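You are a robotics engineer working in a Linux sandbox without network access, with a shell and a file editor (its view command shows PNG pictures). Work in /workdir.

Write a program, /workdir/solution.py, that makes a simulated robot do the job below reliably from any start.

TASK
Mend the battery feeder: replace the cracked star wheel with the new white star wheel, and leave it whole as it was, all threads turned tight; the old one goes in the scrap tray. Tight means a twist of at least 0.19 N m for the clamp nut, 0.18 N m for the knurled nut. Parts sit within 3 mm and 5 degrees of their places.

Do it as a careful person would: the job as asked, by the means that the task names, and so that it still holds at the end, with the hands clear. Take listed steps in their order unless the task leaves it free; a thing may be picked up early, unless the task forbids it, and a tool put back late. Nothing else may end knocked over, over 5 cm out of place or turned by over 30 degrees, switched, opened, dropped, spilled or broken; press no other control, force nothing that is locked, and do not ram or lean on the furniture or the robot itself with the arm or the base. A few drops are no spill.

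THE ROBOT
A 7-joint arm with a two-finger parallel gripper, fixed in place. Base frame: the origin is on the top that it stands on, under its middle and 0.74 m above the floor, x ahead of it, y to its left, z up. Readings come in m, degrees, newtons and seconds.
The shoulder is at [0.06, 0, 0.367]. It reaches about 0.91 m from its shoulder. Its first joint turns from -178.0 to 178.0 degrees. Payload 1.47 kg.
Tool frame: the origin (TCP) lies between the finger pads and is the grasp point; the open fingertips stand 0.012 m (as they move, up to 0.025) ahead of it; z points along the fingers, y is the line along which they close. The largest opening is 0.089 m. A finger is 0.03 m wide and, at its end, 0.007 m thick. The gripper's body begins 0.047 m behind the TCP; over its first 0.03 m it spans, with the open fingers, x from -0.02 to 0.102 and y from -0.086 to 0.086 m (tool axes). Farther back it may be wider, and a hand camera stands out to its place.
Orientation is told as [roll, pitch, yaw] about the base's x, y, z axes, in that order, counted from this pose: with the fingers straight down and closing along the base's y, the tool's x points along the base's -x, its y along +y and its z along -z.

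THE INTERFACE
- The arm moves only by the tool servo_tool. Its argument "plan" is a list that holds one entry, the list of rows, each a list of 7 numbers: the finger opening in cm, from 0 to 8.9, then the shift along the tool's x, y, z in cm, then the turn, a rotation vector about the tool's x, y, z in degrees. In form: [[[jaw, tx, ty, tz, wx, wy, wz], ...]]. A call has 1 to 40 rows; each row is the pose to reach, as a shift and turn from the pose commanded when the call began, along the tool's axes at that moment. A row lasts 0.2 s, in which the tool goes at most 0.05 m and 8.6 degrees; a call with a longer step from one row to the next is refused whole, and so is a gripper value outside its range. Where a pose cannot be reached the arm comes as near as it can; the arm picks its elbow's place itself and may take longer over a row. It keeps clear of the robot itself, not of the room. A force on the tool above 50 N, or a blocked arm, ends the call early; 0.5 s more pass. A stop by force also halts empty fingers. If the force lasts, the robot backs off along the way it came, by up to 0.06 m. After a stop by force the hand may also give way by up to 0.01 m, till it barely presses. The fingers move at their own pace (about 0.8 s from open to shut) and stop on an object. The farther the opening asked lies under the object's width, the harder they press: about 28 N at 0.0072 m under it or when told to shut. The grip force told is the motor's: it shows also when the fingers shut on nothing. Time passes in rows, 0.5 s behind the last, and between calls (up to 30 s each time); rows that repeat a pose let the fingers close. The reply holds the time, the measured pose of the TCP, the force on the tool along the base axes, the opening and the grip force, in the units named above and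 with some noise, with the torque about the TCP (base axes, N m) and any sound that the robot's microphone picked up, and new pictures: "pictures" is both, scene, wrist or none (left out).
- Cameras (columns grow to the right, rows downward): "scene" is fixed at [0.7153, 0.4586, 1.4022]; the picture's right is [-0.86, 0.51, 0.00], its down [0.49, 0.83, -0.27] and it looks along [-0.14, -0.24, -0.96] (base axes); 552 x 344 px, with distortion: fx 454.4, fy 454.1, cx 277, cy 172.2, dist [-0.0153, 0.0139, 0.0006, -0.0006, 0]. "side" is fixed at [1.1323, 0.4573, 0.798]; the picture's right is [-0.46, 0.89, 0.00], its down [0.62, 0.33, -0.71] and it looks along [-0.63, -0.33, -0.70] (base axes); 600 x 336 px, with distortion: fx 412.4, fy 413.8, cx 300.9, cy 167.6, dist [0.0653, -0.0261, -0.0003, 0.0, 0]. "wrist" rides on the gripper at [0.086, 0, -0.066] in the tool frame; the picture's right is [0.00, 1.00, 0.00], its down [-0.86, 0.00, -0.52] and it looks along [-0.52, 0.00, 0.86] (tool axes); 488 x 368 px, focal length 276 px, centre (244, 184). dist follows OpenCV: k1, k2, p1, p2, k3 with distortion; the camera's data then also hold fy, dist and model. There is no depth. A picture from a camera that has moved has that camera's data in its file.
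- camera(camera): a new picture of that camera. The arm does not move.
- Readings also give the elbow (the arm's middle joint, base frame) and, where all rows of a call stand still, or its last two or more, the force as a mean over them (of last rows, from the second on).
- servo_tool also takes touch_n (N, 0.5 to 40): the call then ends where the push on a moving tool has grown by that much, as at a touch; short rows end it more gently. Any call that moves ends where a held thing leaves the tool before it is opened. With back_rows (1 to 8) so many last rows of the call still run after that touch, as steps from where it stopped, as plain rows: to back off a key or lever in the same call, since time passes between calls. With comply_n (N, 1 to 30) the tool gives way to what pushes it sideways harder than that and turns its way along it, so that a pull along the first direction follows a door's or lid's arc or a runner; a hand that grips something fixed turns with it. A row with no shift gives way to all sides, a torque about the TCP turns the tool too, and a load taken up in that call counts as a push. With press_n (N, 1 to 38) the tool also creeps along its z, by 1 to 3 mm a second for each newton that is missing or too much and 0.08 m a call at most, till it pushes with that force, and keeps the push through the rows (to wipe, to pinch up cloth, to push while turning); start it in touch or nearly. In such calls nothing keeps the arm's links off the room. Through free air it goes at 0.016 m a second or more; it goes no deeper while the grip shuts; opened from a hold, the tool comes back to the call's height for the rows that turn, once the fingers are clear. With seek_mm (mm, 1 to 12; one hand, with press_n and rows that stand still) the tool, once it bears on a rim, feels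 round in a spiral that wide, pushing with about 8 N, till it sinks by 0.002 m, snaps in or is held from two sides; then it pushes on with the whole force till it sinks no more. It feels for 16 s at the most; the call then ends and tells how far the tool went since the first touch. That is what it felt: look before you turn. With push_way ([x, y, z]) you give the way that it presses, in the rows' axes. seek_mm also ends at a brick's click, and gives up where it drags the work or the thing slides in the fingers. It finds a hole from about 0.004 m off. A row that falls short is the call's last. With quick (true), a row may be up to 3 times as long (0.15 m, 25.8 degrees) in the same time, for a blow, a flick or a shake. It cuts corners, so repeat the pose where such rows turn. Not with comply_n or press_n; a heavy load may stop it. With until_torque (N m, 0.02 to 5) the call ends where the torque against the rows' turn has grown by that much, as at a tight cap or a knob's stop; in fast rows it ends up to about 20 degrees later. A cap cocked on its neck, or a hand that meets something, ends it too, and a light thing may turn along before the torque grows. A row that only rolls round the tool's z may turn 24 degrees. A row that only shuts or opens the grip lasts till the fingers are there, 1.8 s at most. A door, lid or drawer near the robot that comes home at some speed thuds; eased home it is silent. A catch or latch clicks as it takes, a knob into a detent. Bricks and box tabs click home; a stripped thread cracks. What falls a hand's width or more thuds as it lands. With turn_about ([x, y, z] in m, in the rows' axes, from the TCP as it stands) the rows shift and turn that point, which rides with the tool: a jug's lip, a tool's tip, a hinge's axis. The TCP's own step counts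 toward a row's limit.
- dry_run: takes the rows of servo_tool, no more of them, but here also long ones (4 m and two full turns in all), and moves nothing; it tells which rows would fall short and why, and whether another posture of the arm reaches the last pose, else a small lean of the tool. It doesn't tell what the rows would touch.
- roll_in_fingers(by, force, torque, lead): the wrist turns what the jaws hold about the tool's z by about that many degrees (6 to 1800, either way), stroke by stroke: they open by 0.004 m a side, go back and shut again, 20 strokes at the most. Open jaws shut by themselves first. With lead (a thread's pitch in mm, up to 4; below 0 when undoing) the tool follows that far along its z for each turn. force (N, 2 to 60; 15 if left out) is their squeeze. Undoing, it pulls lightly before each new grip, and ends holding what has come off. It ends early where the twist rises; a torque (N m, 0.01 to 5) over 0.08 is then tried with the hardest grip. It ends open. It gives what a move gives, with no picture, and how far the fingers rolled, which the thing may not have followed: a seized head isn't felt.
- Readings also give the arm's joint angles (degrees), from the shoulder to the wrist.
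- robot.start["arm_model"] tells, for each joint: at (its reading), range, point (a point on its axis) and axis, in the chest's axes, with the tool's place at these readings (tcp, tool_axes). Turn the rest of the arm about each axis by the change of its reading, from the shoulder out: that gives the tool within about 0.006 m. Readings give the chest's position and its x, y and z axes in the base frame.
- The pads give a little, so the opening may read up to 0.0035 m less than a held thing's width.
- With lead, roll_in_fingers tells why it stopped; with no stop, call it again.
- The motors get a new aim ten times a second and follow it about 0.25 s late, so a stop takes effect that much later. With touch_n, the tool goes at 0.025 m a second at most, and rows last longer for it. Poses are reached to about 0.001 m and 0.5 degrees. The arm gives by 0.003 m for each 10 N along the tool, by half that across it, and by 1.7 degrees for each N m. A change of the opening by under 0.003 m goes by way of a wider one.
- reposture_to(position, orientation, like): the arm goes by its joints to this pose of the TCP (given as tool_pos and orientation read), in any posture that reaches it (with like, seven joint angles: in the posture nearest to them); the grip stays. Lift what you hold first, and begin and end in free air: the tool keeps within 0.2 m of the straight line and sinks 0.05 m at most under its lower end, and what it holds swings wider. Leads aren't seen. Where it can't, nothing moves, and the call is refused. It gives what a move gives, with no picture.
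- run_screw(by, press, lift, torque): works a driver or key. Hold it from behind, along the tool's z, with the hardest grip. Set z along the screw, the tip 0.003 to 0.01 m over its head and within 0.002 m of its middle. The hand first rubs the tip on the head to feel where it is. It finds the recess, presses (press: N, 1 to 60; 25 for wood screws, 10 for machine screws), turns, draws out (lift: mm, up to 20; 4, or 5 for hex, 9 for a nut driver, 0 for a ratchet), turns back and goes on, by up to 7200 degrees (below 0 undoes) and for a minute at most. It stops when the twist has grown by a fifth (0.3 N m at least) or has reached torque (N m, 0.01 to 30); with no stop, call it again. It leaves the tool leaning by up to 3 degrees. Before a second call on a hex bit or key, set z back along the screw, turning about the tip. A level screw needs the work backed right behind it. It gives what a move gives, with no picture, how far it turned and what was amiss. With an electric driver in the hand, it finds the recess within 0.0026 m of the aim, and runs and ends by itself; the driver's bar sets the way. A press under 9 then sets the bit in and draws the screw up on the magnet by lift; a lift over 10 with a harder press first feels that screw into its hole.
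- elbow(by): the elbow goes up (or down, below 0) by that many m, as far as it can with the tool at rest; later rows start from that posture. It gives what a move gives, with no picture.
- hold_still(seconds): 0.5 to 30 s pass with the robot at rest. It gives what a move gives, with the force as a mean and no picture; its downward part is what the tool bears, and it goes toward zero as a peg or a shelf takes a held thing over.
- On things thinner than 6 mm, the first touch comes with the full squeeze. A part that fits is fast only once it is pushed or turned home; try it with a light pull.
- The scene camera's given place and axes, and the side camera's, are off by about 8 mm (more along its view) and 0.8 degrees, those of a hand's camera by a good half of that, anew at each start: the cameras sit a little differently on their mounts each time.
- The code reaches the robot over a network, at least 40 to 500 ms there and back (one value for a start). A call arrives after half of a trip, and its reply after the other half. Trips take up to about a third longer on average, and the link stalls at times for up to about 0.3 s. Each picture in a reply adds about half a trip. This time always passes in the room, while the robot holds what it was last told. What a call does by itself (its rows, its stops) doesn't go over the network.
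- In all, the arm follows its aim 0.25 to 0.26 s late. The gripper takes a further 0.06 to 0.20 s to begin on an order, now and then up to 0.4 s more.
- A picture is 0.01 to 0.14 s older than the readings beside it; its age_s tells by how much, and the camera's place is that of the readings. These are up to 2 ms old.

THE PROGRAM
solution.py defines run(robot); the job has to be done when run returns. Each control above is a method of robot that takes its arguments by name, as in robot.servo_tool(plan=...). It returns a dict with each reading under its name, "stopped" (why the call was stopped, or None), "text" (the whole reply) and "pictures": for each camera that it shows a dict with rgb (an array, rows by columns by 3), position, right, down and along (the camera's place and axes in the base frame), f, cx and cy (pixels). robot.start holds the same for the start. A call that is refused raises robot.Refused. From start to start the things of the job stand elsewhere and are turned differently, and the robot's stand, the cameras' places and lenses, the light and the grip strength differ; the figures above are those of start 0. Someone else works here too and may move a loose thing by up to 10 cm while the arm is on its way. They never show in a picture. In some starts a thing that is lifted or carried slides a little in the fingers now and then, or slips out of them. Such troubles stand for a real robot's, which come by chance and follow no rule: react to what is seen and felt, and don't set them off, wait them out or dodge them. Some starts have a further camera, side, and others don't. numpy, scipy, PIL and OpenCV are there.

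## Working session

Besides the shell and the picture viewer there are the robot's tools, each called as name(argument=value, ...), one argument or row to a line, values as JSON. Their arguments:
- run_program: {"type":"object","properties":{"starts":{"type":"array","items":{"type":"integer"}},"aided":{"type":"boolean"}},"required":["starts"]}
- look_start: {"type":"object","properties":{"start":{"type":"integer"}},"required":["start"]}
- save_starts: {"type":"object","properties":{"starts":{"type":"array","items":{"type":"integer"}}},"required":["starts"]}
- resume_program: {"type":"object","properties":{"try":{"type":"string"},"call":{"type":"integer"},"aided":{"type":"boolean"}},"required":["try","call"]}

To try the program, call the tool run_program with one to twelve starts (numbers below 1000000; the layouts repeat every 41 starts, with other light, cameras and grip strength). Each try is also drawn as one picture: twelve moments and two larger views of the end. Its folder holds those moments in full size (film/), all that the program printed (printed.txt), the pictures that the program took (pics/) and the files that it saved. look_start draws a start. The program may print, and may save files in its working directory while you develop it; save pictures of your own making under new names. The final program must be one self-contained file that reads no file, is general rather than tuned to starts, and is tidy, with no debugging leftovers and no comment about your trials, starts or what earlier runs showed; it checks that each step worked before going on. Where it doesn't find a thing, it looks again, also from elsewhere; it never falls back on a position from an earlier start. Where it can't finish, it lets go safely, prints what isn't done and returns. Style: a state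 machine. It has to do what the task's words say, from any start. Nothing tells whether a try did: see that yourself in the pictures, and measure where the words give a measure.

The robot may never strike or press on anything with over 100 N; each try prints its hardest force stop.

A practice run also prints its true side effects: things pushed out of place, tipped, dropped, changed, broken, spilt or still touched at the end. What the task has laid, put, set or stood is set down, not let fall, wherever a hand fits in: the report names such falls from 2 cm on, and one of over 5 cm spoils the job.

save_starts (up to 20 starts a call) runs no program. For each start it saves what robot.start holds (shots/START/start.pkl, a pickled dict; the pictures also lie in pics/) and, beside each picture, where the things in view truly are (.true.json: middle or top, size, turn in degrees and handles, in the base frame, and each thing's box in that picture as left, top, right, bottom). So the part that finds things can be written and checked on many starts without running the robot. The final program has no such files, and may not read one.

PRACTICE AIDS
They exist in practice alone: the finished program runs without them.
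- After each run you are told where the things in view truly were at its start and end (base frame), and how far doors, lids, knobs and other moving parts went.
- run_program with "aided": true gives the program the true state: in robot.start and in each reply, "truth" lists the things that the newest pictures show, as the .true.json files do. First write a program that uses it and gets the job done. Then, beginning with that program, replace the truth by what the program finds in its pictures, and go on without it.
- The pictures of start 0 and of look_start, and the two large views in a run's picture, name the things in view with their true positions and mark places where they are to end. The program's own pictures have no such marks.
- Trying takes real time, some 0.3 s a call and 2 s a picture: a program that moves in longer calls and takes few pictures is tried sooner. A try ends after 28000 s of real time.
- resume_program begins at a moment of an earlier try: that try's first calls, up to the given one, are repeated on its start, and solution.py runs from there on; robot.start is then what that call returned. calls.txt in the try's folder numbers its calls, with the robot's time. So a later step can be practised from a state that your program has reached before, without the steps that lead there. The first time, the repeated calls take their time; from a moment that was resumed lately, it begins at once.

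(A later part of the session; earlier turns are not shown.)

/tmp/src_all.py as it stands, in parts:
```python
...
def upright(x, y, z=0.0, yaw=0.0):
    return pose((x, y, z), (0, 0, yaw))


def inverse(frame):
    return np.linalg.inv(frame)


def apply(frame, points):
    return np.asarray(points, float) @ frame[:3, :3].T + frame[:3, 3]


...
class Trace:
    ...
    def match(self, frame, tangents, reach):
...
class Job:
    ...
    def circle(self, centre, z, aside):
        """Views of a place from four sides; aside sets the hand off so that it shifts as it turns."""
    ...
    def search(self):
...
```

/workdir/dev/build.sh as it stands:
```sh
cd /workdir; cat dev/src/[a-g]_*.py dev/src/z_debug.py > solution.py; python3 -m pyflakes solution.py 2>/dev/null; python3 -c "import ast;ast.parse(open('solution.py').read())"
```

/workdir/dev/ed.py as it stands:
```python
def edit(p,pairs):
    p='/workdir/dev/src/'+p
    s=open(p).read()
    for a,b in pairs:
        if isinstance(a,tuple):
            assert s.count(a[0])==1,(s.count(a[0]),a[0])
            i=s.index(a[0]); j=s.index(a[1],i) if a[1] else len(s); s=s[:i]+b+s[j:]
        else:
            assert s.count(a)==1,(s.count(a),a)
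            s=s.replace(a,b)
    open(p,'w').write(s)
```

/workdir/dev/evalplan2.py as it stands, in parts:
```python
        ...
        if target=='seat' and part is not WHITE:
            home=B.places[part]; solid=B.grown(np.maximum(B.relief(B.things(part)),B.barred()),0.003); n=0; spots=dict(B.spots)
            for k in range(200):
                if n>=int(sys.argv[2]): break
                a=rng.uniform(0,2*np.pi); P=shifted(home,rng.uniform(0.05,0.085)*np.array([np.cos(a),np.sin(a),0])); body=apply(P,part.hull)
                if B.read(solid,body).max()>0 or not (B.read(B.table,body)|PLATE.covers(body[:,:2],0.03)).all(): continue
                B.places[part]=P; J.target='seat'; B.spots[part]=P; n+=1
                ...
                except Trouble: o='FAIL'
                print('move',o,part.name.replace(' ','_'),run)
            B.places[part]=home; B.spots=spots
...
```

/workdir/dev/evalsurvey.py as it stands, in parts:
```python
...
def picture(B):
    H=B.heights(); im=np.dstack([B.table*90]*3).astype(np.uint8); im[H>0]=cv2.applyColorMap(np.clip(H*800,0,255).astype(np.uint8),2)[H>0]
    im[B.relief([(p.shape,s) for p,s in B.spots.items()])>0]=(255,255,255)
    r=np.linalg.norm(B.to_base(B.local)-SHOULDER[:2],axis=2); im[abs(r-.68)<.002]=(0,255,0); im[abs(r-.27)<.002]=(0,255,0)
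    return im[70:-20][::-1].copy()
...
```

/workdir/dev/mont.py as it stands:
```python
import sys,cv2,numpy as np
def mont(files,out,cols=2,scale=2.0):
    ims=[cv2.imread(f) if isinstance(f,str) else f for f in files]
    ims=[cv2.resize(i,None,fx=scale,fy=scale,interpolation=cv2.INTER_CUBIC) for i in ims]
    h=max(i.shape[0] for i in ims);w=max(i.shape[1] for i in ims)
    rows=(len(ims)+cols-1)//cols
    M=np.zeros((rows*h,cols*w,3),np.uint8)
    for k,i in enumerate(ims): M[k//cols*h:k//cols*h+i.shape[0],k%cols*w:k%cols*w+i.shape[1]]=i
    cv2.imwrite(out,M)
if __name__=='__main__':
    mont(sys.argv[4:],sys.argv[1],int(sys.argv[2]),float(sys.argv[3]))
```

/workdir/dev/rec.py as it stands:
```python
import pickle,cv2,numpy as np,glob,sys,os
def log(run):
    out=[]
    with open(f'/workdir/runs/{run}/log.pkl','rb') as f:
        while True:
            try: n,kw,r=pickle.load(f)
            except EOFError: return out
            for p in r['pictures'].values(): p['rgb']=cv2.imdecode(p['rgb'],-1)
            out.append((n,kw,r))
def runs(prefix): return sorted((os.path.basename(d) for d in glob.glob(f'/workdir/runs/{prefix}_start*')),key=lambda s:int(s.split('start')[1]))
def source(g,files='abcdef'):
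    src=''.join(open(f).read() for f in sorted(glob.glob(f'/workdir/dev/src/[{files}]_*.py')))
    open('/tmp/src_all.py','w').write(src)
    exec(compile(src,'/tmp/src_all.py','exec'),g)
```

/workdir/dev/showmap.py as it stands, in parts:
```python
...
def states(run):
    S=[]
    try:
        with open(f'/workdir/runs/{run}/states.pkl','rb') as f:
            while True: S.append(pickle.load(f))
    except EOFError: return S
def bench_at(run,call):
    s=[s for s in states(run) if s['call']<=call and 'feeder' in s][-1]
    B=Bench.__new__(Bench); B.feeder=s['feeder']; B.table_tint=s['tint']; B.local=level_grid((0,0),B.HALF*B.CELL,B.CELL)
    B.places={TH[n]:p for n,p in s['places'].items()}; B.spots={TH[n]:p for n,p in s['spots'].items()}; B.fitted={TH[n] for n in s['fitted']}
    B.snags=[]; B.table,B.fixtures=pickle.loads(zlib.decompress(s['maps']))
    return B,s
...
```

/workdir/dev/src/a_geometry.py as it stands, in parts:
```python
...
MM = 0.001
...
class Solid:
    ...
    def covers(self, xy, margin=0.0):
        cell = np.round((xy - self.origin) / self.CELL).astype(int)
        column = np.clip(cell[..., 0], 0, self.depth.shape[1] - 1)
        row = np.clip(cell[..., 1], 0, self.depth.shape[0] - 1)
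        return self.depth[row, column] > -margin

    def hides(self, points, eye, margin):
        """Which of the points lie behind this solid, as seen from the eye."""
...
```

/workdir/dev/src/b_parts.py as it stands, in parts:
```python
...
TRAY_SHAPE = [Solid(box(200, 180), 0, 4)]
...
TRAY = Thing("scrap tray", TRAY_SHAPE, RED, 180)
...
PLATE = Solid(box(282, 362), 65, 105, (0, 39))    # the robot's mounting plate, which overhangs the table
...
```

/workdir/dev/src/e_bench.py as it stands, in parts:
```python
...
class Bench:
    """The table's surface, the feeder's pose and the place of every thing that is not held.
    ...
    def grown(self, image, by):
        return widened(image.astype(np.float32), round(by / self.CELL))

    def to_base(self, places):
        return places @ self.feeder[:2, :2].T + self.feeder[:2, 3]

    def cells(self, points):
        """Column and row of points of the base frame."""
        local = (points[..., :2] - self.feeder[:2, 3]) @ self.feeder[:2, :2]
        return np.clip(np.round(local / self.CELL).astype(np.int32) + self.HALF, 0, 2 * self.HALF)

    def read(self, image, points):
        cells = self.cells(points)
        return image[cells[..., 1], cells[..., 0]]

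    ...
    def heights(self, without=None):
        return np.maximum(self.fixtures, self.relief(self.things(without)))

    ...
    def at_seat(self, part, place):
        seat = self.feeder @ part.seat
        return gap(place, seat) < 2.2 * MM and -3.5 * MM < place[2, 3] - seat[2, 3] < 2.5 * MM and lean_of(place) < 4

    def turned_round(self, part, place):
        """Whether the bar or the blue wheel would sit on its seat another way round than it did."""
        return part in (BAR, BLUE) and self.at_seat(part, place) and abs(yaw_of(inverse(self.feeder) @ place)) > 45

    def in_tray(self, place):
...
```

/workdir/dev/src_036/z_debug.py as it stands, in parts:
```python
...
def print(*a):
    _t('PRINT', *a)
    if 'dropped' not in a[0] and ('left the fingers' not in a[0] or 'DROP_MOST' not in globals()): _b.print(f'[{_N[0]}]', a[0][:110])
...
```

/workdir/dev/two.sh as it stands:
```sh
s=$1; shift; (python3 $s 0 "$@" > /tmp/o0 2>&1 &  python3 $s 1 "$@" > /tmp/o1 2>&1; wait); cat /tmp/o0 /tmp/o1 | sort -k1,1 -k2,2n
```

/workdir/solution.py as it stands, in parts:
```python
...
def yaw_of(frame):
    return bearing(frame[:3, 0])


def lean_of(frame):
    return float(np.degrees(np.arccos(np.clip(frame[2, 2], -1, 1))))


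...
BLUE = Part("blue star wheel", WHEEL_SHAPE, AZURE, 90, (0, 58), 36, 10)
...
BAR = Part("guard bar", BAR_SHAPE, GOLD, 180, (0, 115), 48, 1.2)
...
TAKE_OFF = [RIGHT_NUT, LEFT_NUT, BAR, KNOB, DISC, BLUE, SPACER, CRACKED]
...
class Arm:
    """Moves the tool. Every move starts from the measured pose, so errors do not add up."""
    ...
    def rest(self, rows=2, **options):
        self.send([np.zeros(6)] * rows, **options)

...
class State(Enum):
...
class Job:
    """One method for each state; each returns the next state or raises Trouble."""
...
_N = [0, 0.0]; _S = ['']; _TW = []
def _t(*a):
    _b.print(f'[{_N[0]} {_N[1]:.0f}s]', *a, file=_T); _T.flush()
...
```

```bash
cd /workdir; for v in D; do ( time V=$v sh dev/two.sh dev/evalplan2.py 3 024 032 > /tmp/plan_$v.txt ) 2>&1 | grep real; echo "== $v"; grep ^move /tmp/plan_$v.txt | awk '{print $2}' | sort | uniq -c | tr '\n' ' '; echo; grep -v ^move /tmp/plan_$v.txt | cut -c1-230; done
```

```text
real	0m29.903s
== D
     38 DRAG       6 FAIL      35 hard     406 ok      19 via 
plan 024_start63 [210, 141, 195, 191, 202, 170, 132] ['cracked>tray t32 e0.5/0.7 ']
plan 024_start64 [206, 164, 200, 185, 122, 115, 293] ['cracked>tray t22 e0.0/0.3 ']
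plan 024_start66 [246, 141, 191, 132, 123, 100, 156] []
plan 024_start68 [248, 141, 191, 240, 123, 177, 132] ['cracked>tray t32 e1.0/0.7 ']
plan 024_start69 [216, 141, 198, 191, 202, 210, 132] ['cracked>tray t22 e0.0/0.3 ']
plan 024_start70 [247, 141, 191, 220, 202, 192, 133] ['cracked>tray t32 e0.5/1.8 ']
plan 024_start71 [247, 141, 178, 233, 96, 210, 132] ['cracked>tray t12 e0.0/0.3 ']
plan 024_start72 [223, 141, 185, 225, 193, 200, 132] ['cracked>tray t32 e0.9/0.9 ']
plan 024_start74 [228, 151, 229, 244, 226, 122, 132] ['cracked>tray t32 e0.9/0.9 ']
plan 024_start75 [248, 141, 191, 239, 218, 177, 132] ['cracked>tray t32 e0.9/1.0 ']
plan 024_start78 [240, 141, 195, 220, 126, 81, 132] []
plan 024_start80 [250, 142, 189, 220, 210, 98, 132] ['cracked>tray t-12 e0.1/0.3 ', 'white s>seat t32 e0.5/1.1 ']
plan 032_start100 [216, 141, 191, 230, 96, 138, 136] ['cracked>tray t12 e0.0/0.2 ', 'white s>seat t-12 e0.1/0.3 ']
plan 032_start103 [234, 138, 178, 132, 96, 92, 153] ['cracked>tray t22 e0.8/0.9 ', 'white s>seat t-12 e0.0/0.3 ']
plan 032_start82 [233, 141, 185, 233, 246, 98, 132] ['cracked>tray t12 e0.1/0.3 ']
plan 032_start83 [228, 144, 210, 132, 210, 220, 153] ['cracked>tray t22 e0.2/1.5 ']
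plan 032_start85 [236, 141, 185, 186, 194, 172, 132] ['cracked>tray t12 e0.0/1.2 ', 'white s>seat t-12 e0.8/0.3 ']
plan 032_start86 [228, 147, 132, 227, 218, 122, 156] ['cracked>tray t32 e0.9/0.9 ']
plan 032_start88 [240, 141, 197, 220, 210, 156, 133] ['cracked>tray t32 e0.5/1.8 ']
plan 032_start89 [228, 144, 219, 239, 220, 220, 132] ['cracked>tray t22 e0.2/1.6 ']
plan 032_start91 [248, 141, 197, 236, 224, 185, 133] ['cracked>tray t32 e0.5/1.8 ']
plan 032_start95 [247, 147, 246, 132, 215, 221, 153] ['cracked>tray t22 e0.0/0.4 ']
plan 032_start98 [243, 147, 234, 235, 220, 202, 132] ['cracked>tray t32 e0.7/1.1 ']
plan 032_start99 [210, 151, 189, 221, 127, 143, 160] ['cracked>tray t32 e0.9/0.8 ']
```

```bash
cd /workdir; for v in O A B C E; do V=$v sh dev/two.sh dev/evalplan2.py 4 024 032 > /tmp/plan_$v.txt; echo "== $v"; grep ^move /tmp/plan_$v.txt | awk '{print $2}' | sort | uniq -c | tr '\n' ' '; echo; grep -E '^move (DRAG|FAIL)' /tmp/plan_$v.txt | awk '{print $2,$3}' | sort | uniq -c | tr -s ' \n' ' '; echo; done; python3 - <<'E'
import cv2,numpy as np
cv2.imwrite('/workdir/v/a.png',np.vstack([cv2.imread(f'/workdir/v/m_{v}.png')[:440] for v in 'CE']))
E
```

```text
== O
     21 DRAG       6 FAIL      43 hard     573 ok      25 via 
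 1 DRAG clamp_disc 2 DRAG clamp_nut 10 DRAG guard_bar 4 DRAG left_knurled_nut 1 DRAG right_knurled_nut 3 DRAG spacer 1 FAIL clamp_nut 4 FAIL left_knurled_nut 1 FAIL spacer 
== A
     46 DRAG      12 FAIL      52 hard     527 ok      22 via 
 6 DRAG clamp_disc 2 DRAG clamp_nut 19 DRAG guard_bar 8 DRAG left_knurled_nut 3 DRAG right_knurled_nut 8 DRAG spacer 4 FAIL clamp_disc 1 FAIL clamp_nut 3 FAIL left_knurled_nut 2 FAIL right_knurled_nut 2 FAIL spacer 
== B
     58 DRAG      18 FAIL      69 hard     506 ok      21 via 
 3 DRAG clamp_disc 7 DRAG clamp_nut 36 DRAG guard_bar 4 DRAG left_knurled_nut 3 DRAG right_knurled_nut 5 DRAG spacer 4 FAIL clamp_disc 3 FAIL clamp_nut 1 FAIL guard_bar 1 FAIL left_knurled_nut 4 FAIL right_knurled_nut 5 FAIL spacer 
== C
     39 DRAG      10 FAIL      32 hard     580 ok      11 via 
 3 DRAG clamp_disc 3 DRAG clamp_nut 29 DRAG guard_bar 2 DRAG left_knurled_nut 2 DRAG spacer 6 FAIL clamp_disc 1 FAIL clamp_nut 2 FAIL left_knurled_nut 1 FAIL spacer 
== E
     55 DRAG      14 FAIL      64 hard     517 ok      22 via 
 7 DRAG clamp_nut 35 DRAG guard_bar 5 DRAG left_knurled_nut 3 DRAG right_knurled_nut 5 DRAG spacer 3 FAIL clamp_nut 1 FAIL guard_bar 1 FAIL left_knurled_nut 4 FAIL right_knurled_nut 5 FAIL spacer 
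```

View /workdir/v/a.png

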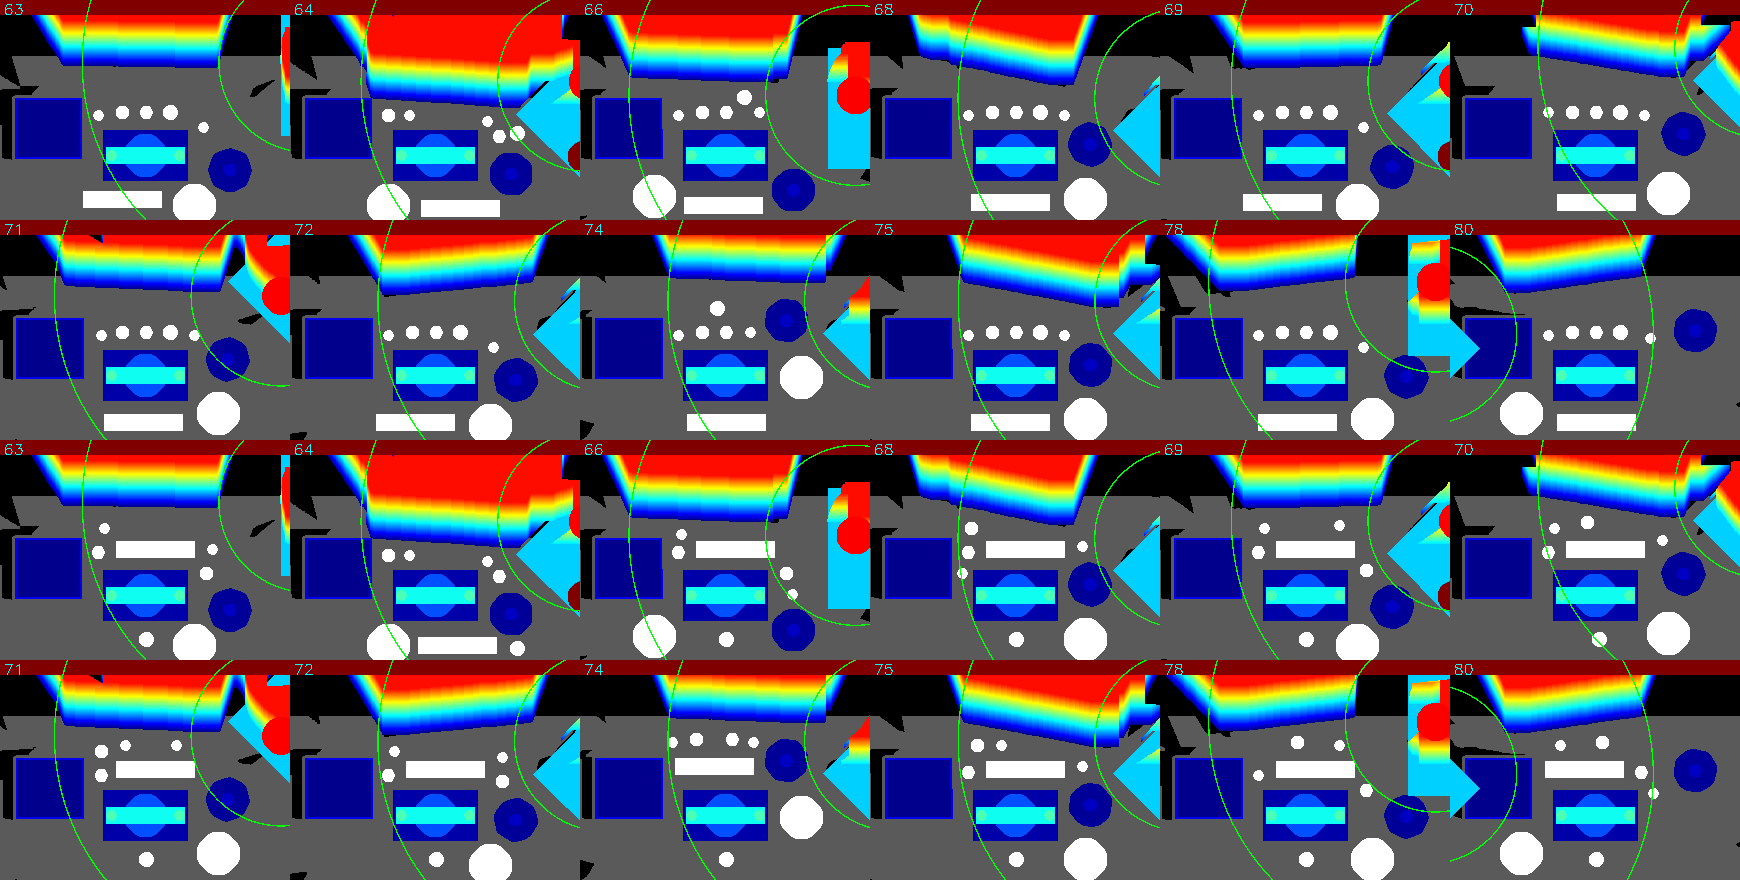

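```bash
cd /workdir; cat dev/moves.py | head -30; python3 dev/moves.py 24 2>&1 | tail -25
```

```text
# parts that were not where they had been put, from the traces
import sys,re,glob,numpy as np
for f in sorted(sum((glob.glob(f'/workdir/runs/{p}_*/trace.txt') for p in sys.argv[1:]),[])):
    last={}; state=''
    for l in open(f):
        m=re.match(r'\[(\d+) \d+s\] ([A-Z_]+) ',l)
        if m and m[2]!='PRINT': state=m[2]
        m=re.match(r'\[(\d+) \d+s\]   (spot|locate) (.*?) (?:near \[.*?\] )?(\[.*?\]) y',l)
        if m:
            p=np.array(eval(m[4]))[:2]
            if m[3] in last and state!='PUT_DOWN' and np.linalg.norm(p-last[m[3]])>10 and 'cracked' not in m[3]: print(f.split('/')[3],m[1],state,m[3],last[m[3]].round(),p.round(),round(np.linalg.norm(p-last[m[3]])))
            last[m[3]]=p
```

```bash
cd /workdir; cat > dev/moves2.py <<'E'
import sys,re,glob,os; sys.path.insert(0,'/workdir/dev')
from locdata import *
n=0
for f in sorted(sum((glob.glob(f'/workdir/runs/{p}_*/trace.txt') for p in sys.argv[1:]),[])):
    run=f.split('/')[3]; t=open(f).read()
    if 'DROPPED' in t: continue
    n+=1; last={}; state=''; slipped=set()
    for l in t.split('\n'):
        m=re.match(r'\[(\d+) \d+s\] ([A-Z_]+) ',l)
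        if m and m[2]!='PRINT': state=m[2]
        m=re.search(r'Trouble: the (.*) has left',l)
        if m: last.pop(m[1],None)
        m=re.match(r'\[(\d+) \d+s\]   (spot|locate) (.*?) (?:near \[.*?\] )?(\[.*?\]) y(\S+)',l)
        if m:
            p=np.array(eval(m[4]))[:2]
            if m[3] in last and state!='PUT_DOWN' and np.linalg.norm(p-last[m[3]])>12 and 'cracked' not in m[3]:
                room=''
                if os.path.exists(f'/workdir/runs/{run}/states.pkl'):
                    try:
                        B,_=bench_at(run,int(m[1])-1); part=TH[m[3]]; P=upright(*p/1000,0,float(m[5])); hull=apply(P,part.hull if part is not TRAY else TRAY_SHAPE[0].corners)
                        d=cv2.distanceTransform((B.heights(part)==0).astype(np.uint8),cv2.DIST_L2,5)*3
                        room=f"room {B.read(d,hull).min():.0f} local {np.round(apply(inverse(B.feeder),np.r_[last[m[3]]/1000,0])[:2]*1000)}>{np.round(apply(inverse(B.feeder),P[:3,3])[:2]*1000)}"
                    except Exception as e: room=str(e)[:30]
                print(run,m[1],state,m[3],round(np.linalg.norm(p-last[m[3]])),room)
            last[m[3]]=p
print(n,'runs')
E
python3 dev/moves2.py 015 016 017 018 019 024 032 033 034 037
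```

```text
015_start26 266 PICK_UP spacer 84 room 39 local [183. -59.]>[ 183. -143.]
015_start26 512 INSPECT scrap tray 33 room 30 local [-289.   80.]>[-256.   83.]
015_start35 498 INSPECT scrap tray 23 room 50 local [-290.   82.]>[-270.   92.]
015_start4 499 INSPECT scrap tray 30 room 45 local [-290.   82.]>[-261.   92.]
015_start9 491 INSPECT scrap tray 31 room 42 local [-289.   80.]>[-259.   70.]
017_start11 329 PICK_UP clamp nut 70 room 21 local [-79. 128.]>[-133.  173.]
017_start11 525 INSPECT scrap tray 24 room 0 local [-289.   79.]>[-289.   54.]
017_start20 518 INSPECT scrap tray 23 room 54 local [-290.   79.]>[-286.  102.]
017_start3 287 PICK_UP blue star wheel 93 room 114 local [228. -60.]>[ 299. -120.]
017_start32 494 INSPECT scrap tray 24 room 0 local [-263.   83.]>[-286.   83.]
017_start5 279 PICK_UP blue star wheel 80 room 21 local [-222. -105.]>[-301.  -95.]
017_start5 526 INSPECT scrap tray 17 room 0 local [-289.   82.]>[-290.  100.]
018_start24 247 PICK_UP white star wheel 99 room 0 local [251.  38.]>[349.  22.]
018_start6 243 PICK_UP white star wheel 64 room 25 local [252.  16.]>[280. -41.]
018_start7 243 PICK_UP white star wheel 54 room 18 local [175. 153.]>[140. 195.]
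024_start63 248 SEARCH white star wheel 78 room 49 local [253. -44.]>[ 297. -109.]
024_start64 322 SEARCH clamp disc 53 room 57 local [192.  56.]>[204.   4.]
024_start69 436 PICK_UP right knurled nut 52 room 19 local [183.  67.]>[145. 102.]
032_start82 423 PICK_UP left knurled nut 80 room 54 local [-168. -142.]>[ -88. -142.]
032_start86 258 PICK_UP spacer 55 room 42 local [182. -61.]>[ 181. -116.]
032_start99 286 SEARCH spacer 52 room 63 local [184.  81.]>[234.  65.]
033_start117 298 SEARCH blue star wheel 80 room 21 local [-24. 173.]>[ 55. 159.]
033_start120 537 SEARCH right knurled nut 65 room 83 local [ 191. -132.]>[ 138. -171.]
033_start136 395 FIT guard bar 157 room 0 local [   2. -140.]>[-72.  -1.]
033_start99 325 SEARCH clamp disc 53 room 15 local [ 29. 137.]>[-17. 111.]
037_start1005 314 SEARCH blue star wheel 64 room 63 local [227. -52.]>[280. -88.]
72 runs
```

```bash
cd /workdir; sed -i 's/B.barred()),0.003); n=0/B.barred()),0.012); n=0/; s/rng.uniform(0.05,0.085)/rng.uniform(0.05,0.095)/' dev/evalplan2.py; for v in O B C D E; do V=$v sh dev/two.sh dev/evalplan2.py 5 024 032 > /tmp/plan_$v.txt; echo "== $v"; grep ^move /tmp/plan_$v.txt | awk '{print $2}' | sort | uniq -c | tr '\n' ' '; echo; grep -E '^move (DRAG|FAIL)' /tmp/plan_$v.txt | awk '{print $2,$3}' | sort | uniq -c | tr -s ' \n' ' '; echo; done
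```

```text
== O
     25 DRAG       8 FAIL      20 hard     731 ok      27 via 
 2 DRAG clamp_disc 3 DRAG clamp_nut 12 DRAG guard_bar 5 DRAG left_knurled_nut 1 DRAG right_knurled_nut 2 DRAG spacer 1 FAIL clamp_disc 3 FAIL clamp_nut 4 FAIL spacer 
== B
     59 DRAG      34 FAIL      44 hard     654 ok      33 via 
 3 DRAG clamp_disc 6 DRAG clamp_nut 37 DRAG guard_bar 5 DRAG left_knurled_nut 4 DRAG right_knurled_nut 4 DRAG spacer 10 FAIL clamp_disc 11 FAIL clamp_nut 1 FAIL guard_bar 2 FAIL left_knurled_nut 3 FAIL right_knurled_nut 7 FAIL spacer 
== C
     36 DRAG      14 FAIL      15 hard     761 ok      10 via 
 4 DRAG clamp_disc 5 DRAG clamp_nut 20 DRAG guard_bar 4 DRAG left_knurled_nut 2 DRAG right_knurled_nut 1 DRAG spacer 9 FAIL clamp_disc 2 FAIL clamp_nut 3 FAIL spacer 
== D
     51 DRAG      18 FAIL      25 hard     685 ok      44 via 
 6 DRAG clamp_nut 37 DRAG guard_bar 4 DRAG left_knurled_nut 2 DRAG right_knurled_nut 2 DRAG spacer 11 FAIL clamp_nut 1 FAIL guard_bar 1 FAIL left_knurled_nut 1 FAIL right_knurled_nut 4 FAIL spacer 
== E
     54 DRAG      25 FAIL      42 hard     666 ok      36 via 
 5 DRAG clamp_nut 37 DRAG guard_bar 5 DRAG left_knurled_nut 3 DRAG right_knurled_nut 4 DRAG spacer 11 FAIL clamp_nut 1 FAIL guard_bar 2 FAIL left_knurled_nut 4 FAIL right_knurled_nut 7 FAIL spacer 
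```

```bash
cd /workdir; python3 - <<'E'
s=open('dev/evalplan2.py').read()
s=s.replace("                print('move',o,","""                if o=='FAIL':
                    im=picture(B)[25:245,55:345].copy(); c=B.cells(P[:3,3]); cv2.circle(im,(int(c[0])-55,int(380-c[1])-25),12,(255,0,255),1); cv2.putText(im,run[9:]+part.name[:9],(3,14),0,0.5,(255,255,0))
                    cv2.imwrite(f'/tmp/fails/{run}_{part.name[:7].replace(" ","_")}_{k}.png',im); pickle.dump((B.feeder,{t.name:p for t,p in B.places.items()},[t.name for t in B.fitted],B.table,B.fixtures,part.name,run),open(f'/tmp/fails/{run}_{part.name[:7].replace(" ","_")}_{k}.pkl','wb'))
                print('move',o,""")
open('dev/evalplan2.py','w').write(s)
E
rm -rf /tmp/fails; mkdir /tmp/fails; V=E sh dev/two.sh dev/evalplan2.py 5 024 032 > /dev/null; python3 dev/mont.py v/a.png 6 1.0 $(ls /tmp/fails/*.png | head -24)
```

```text
(no output)
```

View /workdir/v/a.png

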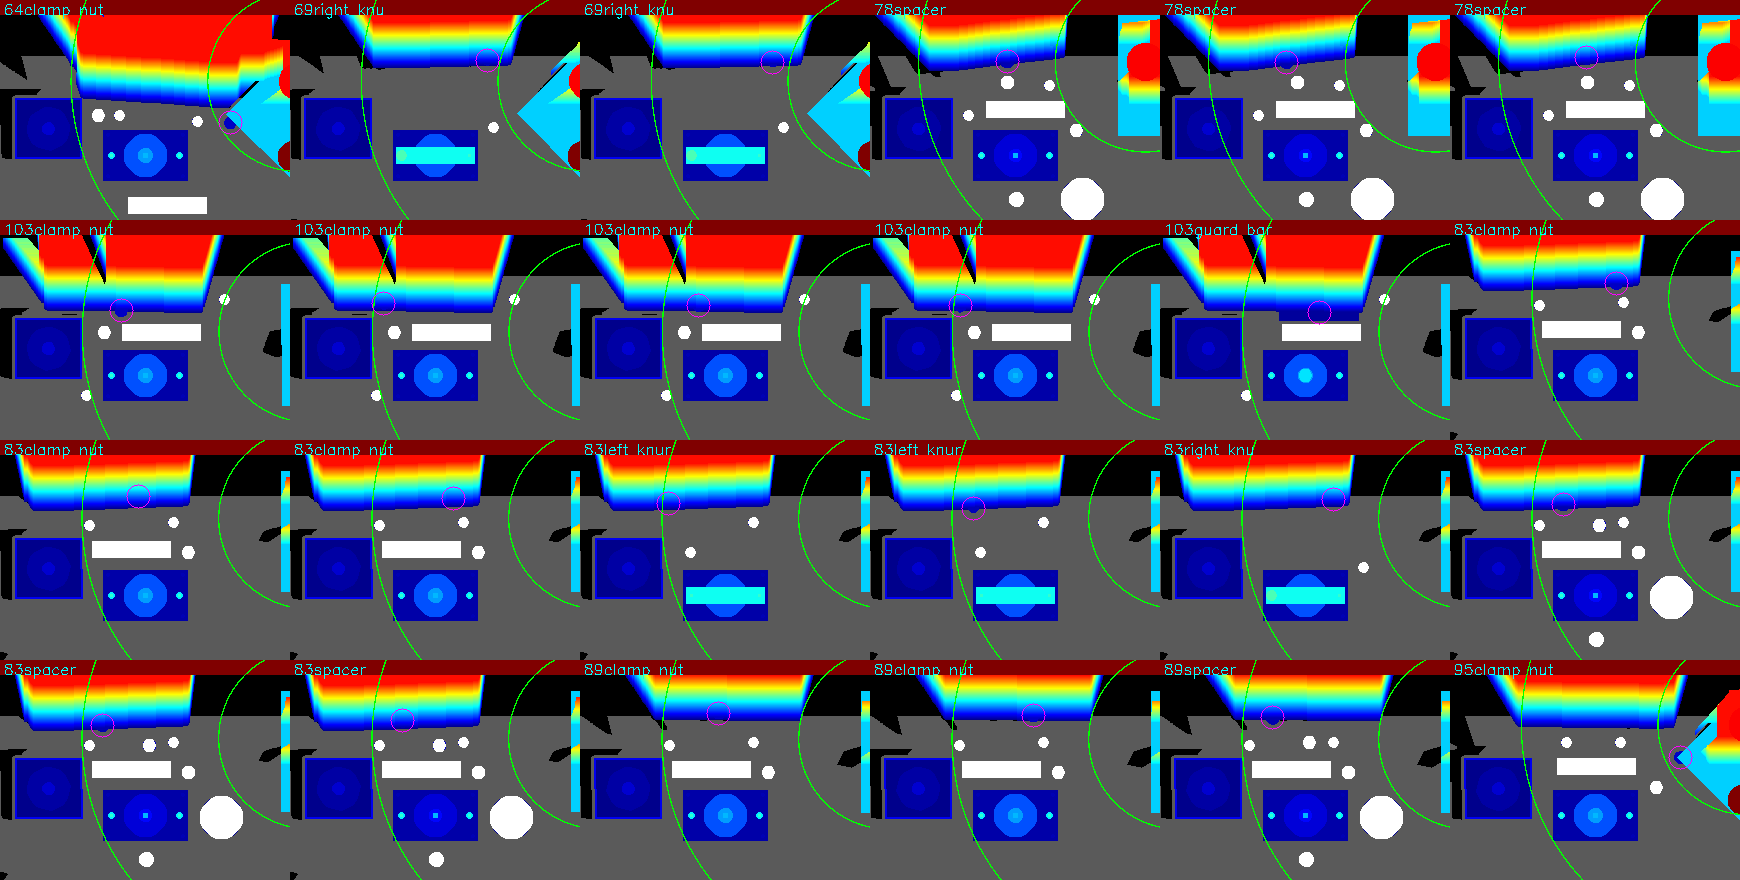

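```bash
cd /workdir; sed -n 110,175p dev/src/a_geometry.py; grep -n "covers(" dev/src/*.py; python3 - <<'E'
import sys; sys.path.insert(0,'dev')
import rec; rec.source(globals())
for m in (0,0.002,0.006,0.03): print(m,PLATE.covers(np.array([[0.5,0.5],[0.0,0.5],[0.145,0],[0.1,0.0],[0.5,0]]),m))
E
```

```text
            length = np.linalg.norm(end - start)
            count = max(1, round(length / (step * MM)))
            along = (end - start) / length
            points += [start + along * length * (k + 0.5) / count for k in range(count)]
            normals += [[along[1], -along[0]]] * count
        self.points, self.normals = np.array(points), np.array(normals) * (-1 if hole else 1)
        self.origin = self.outline.min(0) - 6 * MM
        size = ((self.outline.max(0) - self.origin + 6 * MM) / self.CELL).astype(int)
        inside = np.zeros(size[::-1], np.uint8)
        cells = np.round((self.outline - self.origin) / self.CELL * 16).astype(np.int32)
        cv2.fillPoly(inside, [cells], 1, shift=4)
        self.depth = self.CELL * (cv2.distanceTransform(inside, cv2.DIST_L2, 5)
                                  - cv2.distanceTransform(1 - inside, cv2.DIST_L2, 5))

    def covers(self, xy, margin=0.0):
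        cell = np.round((xy - self.origin) / self.CELL).astype(int)
        column = np.clip(cell[..., 0], 0, self.depth.shape[1] - 1)
        row = np.clip(cell[..., 1], 0, self.depth.shape[0] - 1)
        return self.depth[row, column] > -margin

    def hides(self, points, eye, margin):
        """Which of the points lie behind this solid, as seen from the eye."""
        levels = np.linspace(self.foot, self.top, 2 + int((self.top - self.foot) / (3 * MM)))
        ray = eye - points
        share = (levels - points[:, 2:]) / (ray[:, 2:] + 1e-9)
        crossing = points[:, None, :2] + share[..., None] * ray[:, None, :2]
        ahead = (share > 0) & (share < 1) & (np.abs(levels - points[:, 2:]) > 1.5 * MM)
        return (self.covers(crossing, margin) & ahead).any(1)

    def edges(self, eye, focal):
        """Points, tangents and weights of the rims that show clearly from the eye."""
        near, far = (self.top, self.foot) if eye[2] > self.top else (self.foot, self.top)
        sight = eye - np.c_[self.points, np.full(len(self.points), near)]
        distance = np.linalg.norm(sight, axis=1)
        wall = (sight[:, :2] * self.normals).sum(1) * (self.top - self.foot) * focal / distance ** 2
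        tangents = np.c_[-self.normals[:, 1], self.normals[:, 0], np.zeros(len(wall))]
        rims = [(near, wall < 0.5, 1.0), (near, wall > 3, 0.4), (far, wall > 3, 0.4)]
        if self.hole:
            rims = [(near, np.isfinite(wall), 0.4)]
        if self.plain:
            rims = [(near, wall <= 0, 1.0), (far, wall > 0, 1.0)]
        return np.vstack([np.c_[self.points, np.full(len(wall), z), tangents,
                                np.full(len(wall), weight)][shown] for z, shown, weight in rims])


def mounted(solid, frame):
    """The solid, moved to a pose that is only shifted."""
    return Solid(solid.outline / MM, (solid.foot + frame[2, 3]) / MM, (solid.top + frame[2, 3]) / MM,
                 frame[:2, 3] / MM, step=solid.step, traced=solid.traced)


def hidden(points, eye, shape, frame, margin):
    """Which points of the base frame a shape at this pose hides from the eye."""
    local = inverse(frame)
    points, eye = apply(local, points), apply(local, eye)
    result = np.zeros(len(points), bool)
    for solid in shape:
        if not solid.hole:
            result |= solid.hides(points, eye, margin)
    return result
dev/src/a_geometry.py:124:    def covers(self, xy, margin=0.0):
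dev/src/a_geometry.py:137:        return (self.covers(crossing, margin) & ahead).any(1)
dev/src/e_bench.py:97:        return self.fixtures * ~PLATE.covers(self.to_base(self.local), 2 * self.CELL)
0 [False False False  True False]
0.002 [False False False  True False]
0.006 [False  True  True  True  True]
0.03 [ True  True  True  True  True]
```

```bash
cd /workdir; python3 - <<'E'
import sys; sys.path.insert(0,'/workdir/dev')
from ed import edit
edit('a_geometry.py',[(('''    def covers(self, xy, margin=0.0):''','    def hides('),'''    def covers(self, xy, margin=0.0):
        """Which places lie within the outline, or within a margin of up to 5 mm round it."""
        cell = np.round((xy - self.origin) / self.CELL).astype(int)
        column = np.clip(cell[..., 0], 0, self.depth.shape[1] - 1)
        row = np.clip(cell[..., 1], 0, self.depth.shape[0] - 1)
        return self.depth[row, column] > -margin

''')])
edit('e_bench.py',[('self.to_base(self.local), 2 * self.CELL)','self.to_base(self.local), 5 * MM)')])
s=open('dev/evalplan2.py').read()
s=s.replace("PLATE.covers(body[:,:2],0.03)","(B.read(B.grown(PLATE.covers(B.to_base(B.local)),0.03),body)>0)")
open('dev/evalplan2.py','w').write(s)
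E
grep -n "hidden(\|hides(" dev/src/*.py | cut -c1-170; rm /tmp/fails/*; for v in O B C D E; do V=$v sh dev/two.sh dev/evalplan2.py 5 024 032 > /tmp/plan_$v.txt; echo "== $v"; grep ^move /tmp/plan_$v.txt | awk '{print $2}' | sort | uniq -c | tr '\n' ' '; echo; grep -E '^move (DRAG|FAIL)' /tmp/plan_$v.txt | awk '{print $2,$3}' | sort | uniq -c | tr -s ' \n' ' '; echo; done
```

```text
dev/src/a_geometry.py:131:    def hides(self, points, eye, margin):
dev/src/a_geometry.py:162:def hidden(points, eye, shape, frame, margin):
dev/src/a_geometry.py:169:            result |= solid.hides(points, eye, margin)
dev/src/c_vision.py:102:        shown = view.shows(view.project(points)) & ~hidden(points, view.eye, shape, frame, -0.8 * MM)
dev/src/c_vision.py:104:            shown &= ~hidden(points, view.eye, other, place, 1.5 * MM)
dev/src/e_bench.py:144:        return np.any([hidden(rim, eye, shape, place, 2 * MM) for shape, place in self.screens(part)], 0).mean()
== O
     16 DRAG       1 FAIL      27 hard     740 ok      22 via 
 1 DRAG clamp_disc 14 DRAG guard_bar 1 DRAG left_knurled_nut 1 FAIL clamp_nut 
== B
     48 DRAG       4 FAIL      36 hard     709 ok      22 via 
 1 DRAG clamp_disc 3 DRAG clamp_nut 40 DRAG guard_bar 2 DRAG left_knurled_nut 2 DRAG spacer 2 FAIL clamp_nut 2 FAIL right_knurled_nut 
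== C
     25 DRAG       1 FAIL      26 hard     775 ok       9 via 
 3 DRAG clamp_nut 22 DRAG guard_bar 1 FAIL clamp_nut 
== D
     46 DRAG       2 FAIL      21 hard     715 ok      37 via 
 1 DRAG clamp_nut 44 DRAG guard_bar 1 DRAG left_knurled_nut 2 FAIL clamp_nut 
== E
     48 DRAG       4 FAIL      32 hard     711 ok      22 via 
 44 DRAG guard_bar 2 DRAG left_knurled_nut 2 DRAG spacer 2 FAIL clamp_nut 2 FAIL right_knurled_nut 
```

```bash
cd /workdir; cat > dev/x_cycle.py <<'E'

# ---- practice: take one part off and put it on again and again, letting it fall on the way
_C = dict(job=None, rng=None, armed=False, log=[], n=0)
_send, _follow, _choose = Arm.send, Arm.follow, Job.choose
def _fl(self, path):
    job = _C['job']
    if not _C['armed'] or job.part.name not in CYCLE: return _follow(self, path)
    got = []; Arm.send = lambda s, steps, **o: got.append(steps)
    _follow(self, path); Arm.send = _send; steps = np.array(got[0])
    seat = job.bench.feeder @ job.part.seat
    d = np.linalg.norm(apply(self.tool, steps[:, :3])[:, :2] - seat[:2, 3], axis=1) * 1000
    if d.min() > 30: return _follow(self, path)
    i = int(np.argmin(np.abs(d - _C['rng'].uniform(*CYCLE_RANGE)))); _C['armed'] = False
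    rows = [[0 if k < i else 100 * (job.part.span + 0.004), *(100 * s[:3]), *s[3:]] for k, s in enumerate(steps[:i + 2])]
    at = apply(inverse(job.bench.feeder), apply(self.tool, steps[i, :3]))
    self.reading = self.robot.servo_tool(plan=[np.array(rows + [rows[-1]] * 5, float).tolist()]); self.rest(6)
    _t('DROPPED', job.part.name, 'at', np.round(at * 1000).tolist())
    _C['log'].append(f"|{job.part.name[:3]}{'I' if job.target == 'seat' else 'O'}{at[1] * 1000:.0f}@{_N[0]}"); _C['n'] += 1; job.attempts.clear()
Arm.follow = _fl
def _ch(self):
    if _C['job'] is None: _C['job'] = self; _C['rng'] = np.random.default_rng(int(abs(self.bench.feeder[0, 3] * 1e6)))
    state = _choose(self); bench = self.bench
    if state in (State.PICK_UP, State.UNSCREW) and self.part in bench.fitted:
        order = [p for p in TAKE_OFF if p.name in CYCLE]
        last = TAKE_OFF[TAKE_OFF.index(self.part) - 1] if self.part is not TAKE_OFF[0] else None
        if last in order and _C['n'] < CYCLE_N * (order.index(last) + 1):
            self.part, self.target = last, 'seat'; _C['armed'] = _C['rng'].random() < 0.5; return State.PICK_UP
        if last is order[-1]: return State.DONE
        _C['armed'] = self.part in order
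    return state
Job.choose = _ch
_pr = print
def print(*a):
    _t('PRINT', *a)
    if 'left the fingers' not in a[0] and 'tightened' not in a[0]: _C['log'].append(a[0].replace('Trouble: ', '').replace('the ', '')[:44])
_loc = Bench.locate
def _lo(self, views, part, centre):
    r = _loc(self, views, part, centre)
    if r is not None: p = inverse(self.feeder) @ r; _C['log'].append(f'{p[1, 3] * 1000:.0f}z{p[2, 3] * 1000:.0f}l{lean_of(p):.0f}')
    return r
Bench.locate = _lo
_dr = Job.drag
def _d(self): _C['log'].append('DRAG'); return _dr(self)
Job.drag = _d
_run2 = run
def run(robot):
    try: _run2(robot)
    finally: _b.print(' '.join(_C['log']))
E
cat > dev/mkcycle.sh <<'E'
# mkcycle.sh variant "['guard bar']" N lo hi
cd /workdir; sh dev/build.sh; sed -i "s/os.environ.get('V', 'B')/'$1'/" solution.py; echo "CYCLE=$2; CYCLE_N=$3; CYCLE_RANGE=($4,$5)" >> solution.py; cat dev/x_cycle.py >> solution.py; python3 -c "import ast;ast.parse(open('solution.py').read())"
E
python3 - <<'E'
import sys; sys.path.insert(0,'/workdir/dev')
from ed import edit
edit('e_bench.py',[('''        """Whether the bar or the blue wheel would sit on its seat another way round than it did."""
        return part in (BAR, BLUE) and self.at_seat(part, place) and abs(yaw_of(inverse(self.feeder) @ place)) > 45
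''','''        """Whether the bar would lie, or the blue wheel sit on its seat, another way round than it did."""
        turn = abs(yaw_of(inverse(self.feeder) @ place))
        return part is BAR and turn > 95 or part is BLUE and self.at_seat(part, place) and turn > 45
''')])
E
sh dev/mkcycle.sh E "['guard bar']" 5 5 100
```

```text
(no output)
```

```bash
cd /workdir; ls; ls dev dev/src; wc -l dev/src/*.py; cat dev/mkcycle.sh; cat dev/x_cycle.py
```

```text
dev
pics
runs
shots
solution.py
start0
trace.txt
v
dev:
base.py
build.sh
calls.py
drops.py
ed.py
evalbench.py
evalcal.py
evaldrag.py
evalheld.py
evalloc.py
evalloc2.py
evalmap.py
evalmove.py
evalplan.py
evalplan2.py
evalseat.py
evalspots.py
evalstray.py
evalsurvey.py
evaltray.py
evalturn.py
final.sh
final_035.py
final_036.py
fit2.py
fit3.py
fit4.py
fitdims.py
geo.py
layouts.py
lint.py
locdata.py
mkcycle.sh
mkdrop.py
mkresume.py
model.py
mont.py
moves.py
moves2.py
picposes.py
posture.py
presses.py
pulls.py
rec.py
showheld.py
showlog.py
showmap.py
slips.py
slips2.py
src
src_032
src_036
starts.py
straydata.py
tr.sh
traydata.py
twists.py
two.sh
x_bar.py
x_cycle.py

dev/src:
a_geometry.py
b_parts.py
c_vision.py
d_arm.py
e_bench.py
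f_job.py
t_posture.py
t_survey.py
x_drop.py
x_drop_old.txt
z_debug.py
   170 dev/src/a_geometry.py
   224 dev/src/b_parts.py
   300 dev/src/c_vision.py
   100 dev/src/d_arm.py
   388 dev/src/e_bench.py
   862 dev/src/f_job.py
    31 dev/src/t_posture.py
    20 dev/src/t_survey.py
    51 dev/src/x_drop.py
    94 dev/src/z_debug.py
  2240 total
# mkcycle.sh variant "['guard bar']" N lo hi
cd /workdir; sh dev/build.sh; sed -i "s/os.environ.get('V', 'B')/'$1'/" solution.py; echo "CYCLE=$2; CYCLE_N=$3; CYCLE_RANGE=($4,$5)" >> solution.py; cat dev/x_cycle.py >> solution.py; python3 -c "import ast;ast.parse(open('solution.py').read())"

# ---- practice: take one part off and put it on again and again, letting it fall on the way
_C = dict(job=None, rng=None, armed=False, log=[], n=0)
_send, _follow, _choose = Arm.send, Arm.follow, Job.choose
def _fl(self, path):
    job = _C['job']
    if not _C['armed'] or job.part.name not in CYCLE: return _follow(self, path)
    got = []; Arm.send = lambda s, steps, **o: got.append(steps)
    _follow(self, path); Arm.send = _send; steps = np.array(got[0])
    seat = job.bench.feeder @ job.part.seat
    d = np.linalg.norm(apply(self.tool, steps[:, :3])[:, :2] - seat[:2, 3], axis=1) * 1000
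    if d.min() > 30: return _follow(self, path)
    i = int(np.argmin(np.abs(d - _C['rng'].uniform(*CYCLE_RANGE)))); _C['armed'] = False
    rows = [[0 if k < i else 100 * (job.part.span + 0.004), *(100 * s[:3]), *s[3:]] for k, s in enumerate(steps[:i + 2])]
    at = apply(inverse(job.bench.feeder), apply(self.tool, steps[i, :3]))
    self.reading = self.robot.servo_tool(plan=[np.array(rows + [rows[-1]] * 5, float).tolist()]); self.rest(6)
    _t('DROPPED', job.part.name, 'at', np.round(at * 1000).tolist())
    _C['log'].append(f"|{job.part.name[:3]}{'I' if job.target == 'seat' else 'O'}{at[1] * 1000:.0f}@{_N[0]}"); _C['n'] += 1; job.attempts.clear()
Arm.follow = _fl
def _ch(self):
    if _C['job'] is None: _C['job'] = self; _C['rng'] = np.random.default_rng(int(abs(self.bench.feeder[0, 3] * 1e6)))
    state = _choose(self); bench = self.bench
    if state in (State.PICK_UP, State.UNSCREW) and self.part in bench.fitted:
        order = [p for p in TAKE_OFF if p.name in CYCLE]
        last = TAKE_OFF[TAKE_OFF.index(self.part) - 1] if self.part is not TAKE_OFF[0] else None
        if last in order and _C['n'] < CYCLE_N * (order.index(last) + 1):
            self.part, self.target = last, 'seat'; _C['armed'] = _C['rng'].random() < 0.5; return State.PICK_UP
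        if last is order[-1]: return State.DONE
        _C['armed'] = self.part in order
    return state
Job.choose = _ch
_pr = print
def print(*a):
    _t('PRINT', *a)
    if 'left the fingers' not in a[0] and 'tightened' not in a[0]: _C['log'].append(a[0].replace('Trouble: ', '').replace('the ', '')[:44])
_loc = Bench.locate
def _lo(self, views, part, centre):
    r = _loc(self, views, part, centre)
    if r is not None: p = inverse(self.feeder) @ r; _C['log'].append(f'{p[1, 3] * 1000:.0f}z{p[2, 3] * 1000:.0f}l{lean_of(p):.0f}')
    return r
Bench.locate = _lo
_dr = Job.drag
def _d(self): _C['log'].append('DRAG'); return _dr(self)
Job.drag = _d
_run2 = run
def run(robot):
    try: _run2(robot)
    finally: _b.print(' '.join(_C['log']))
```

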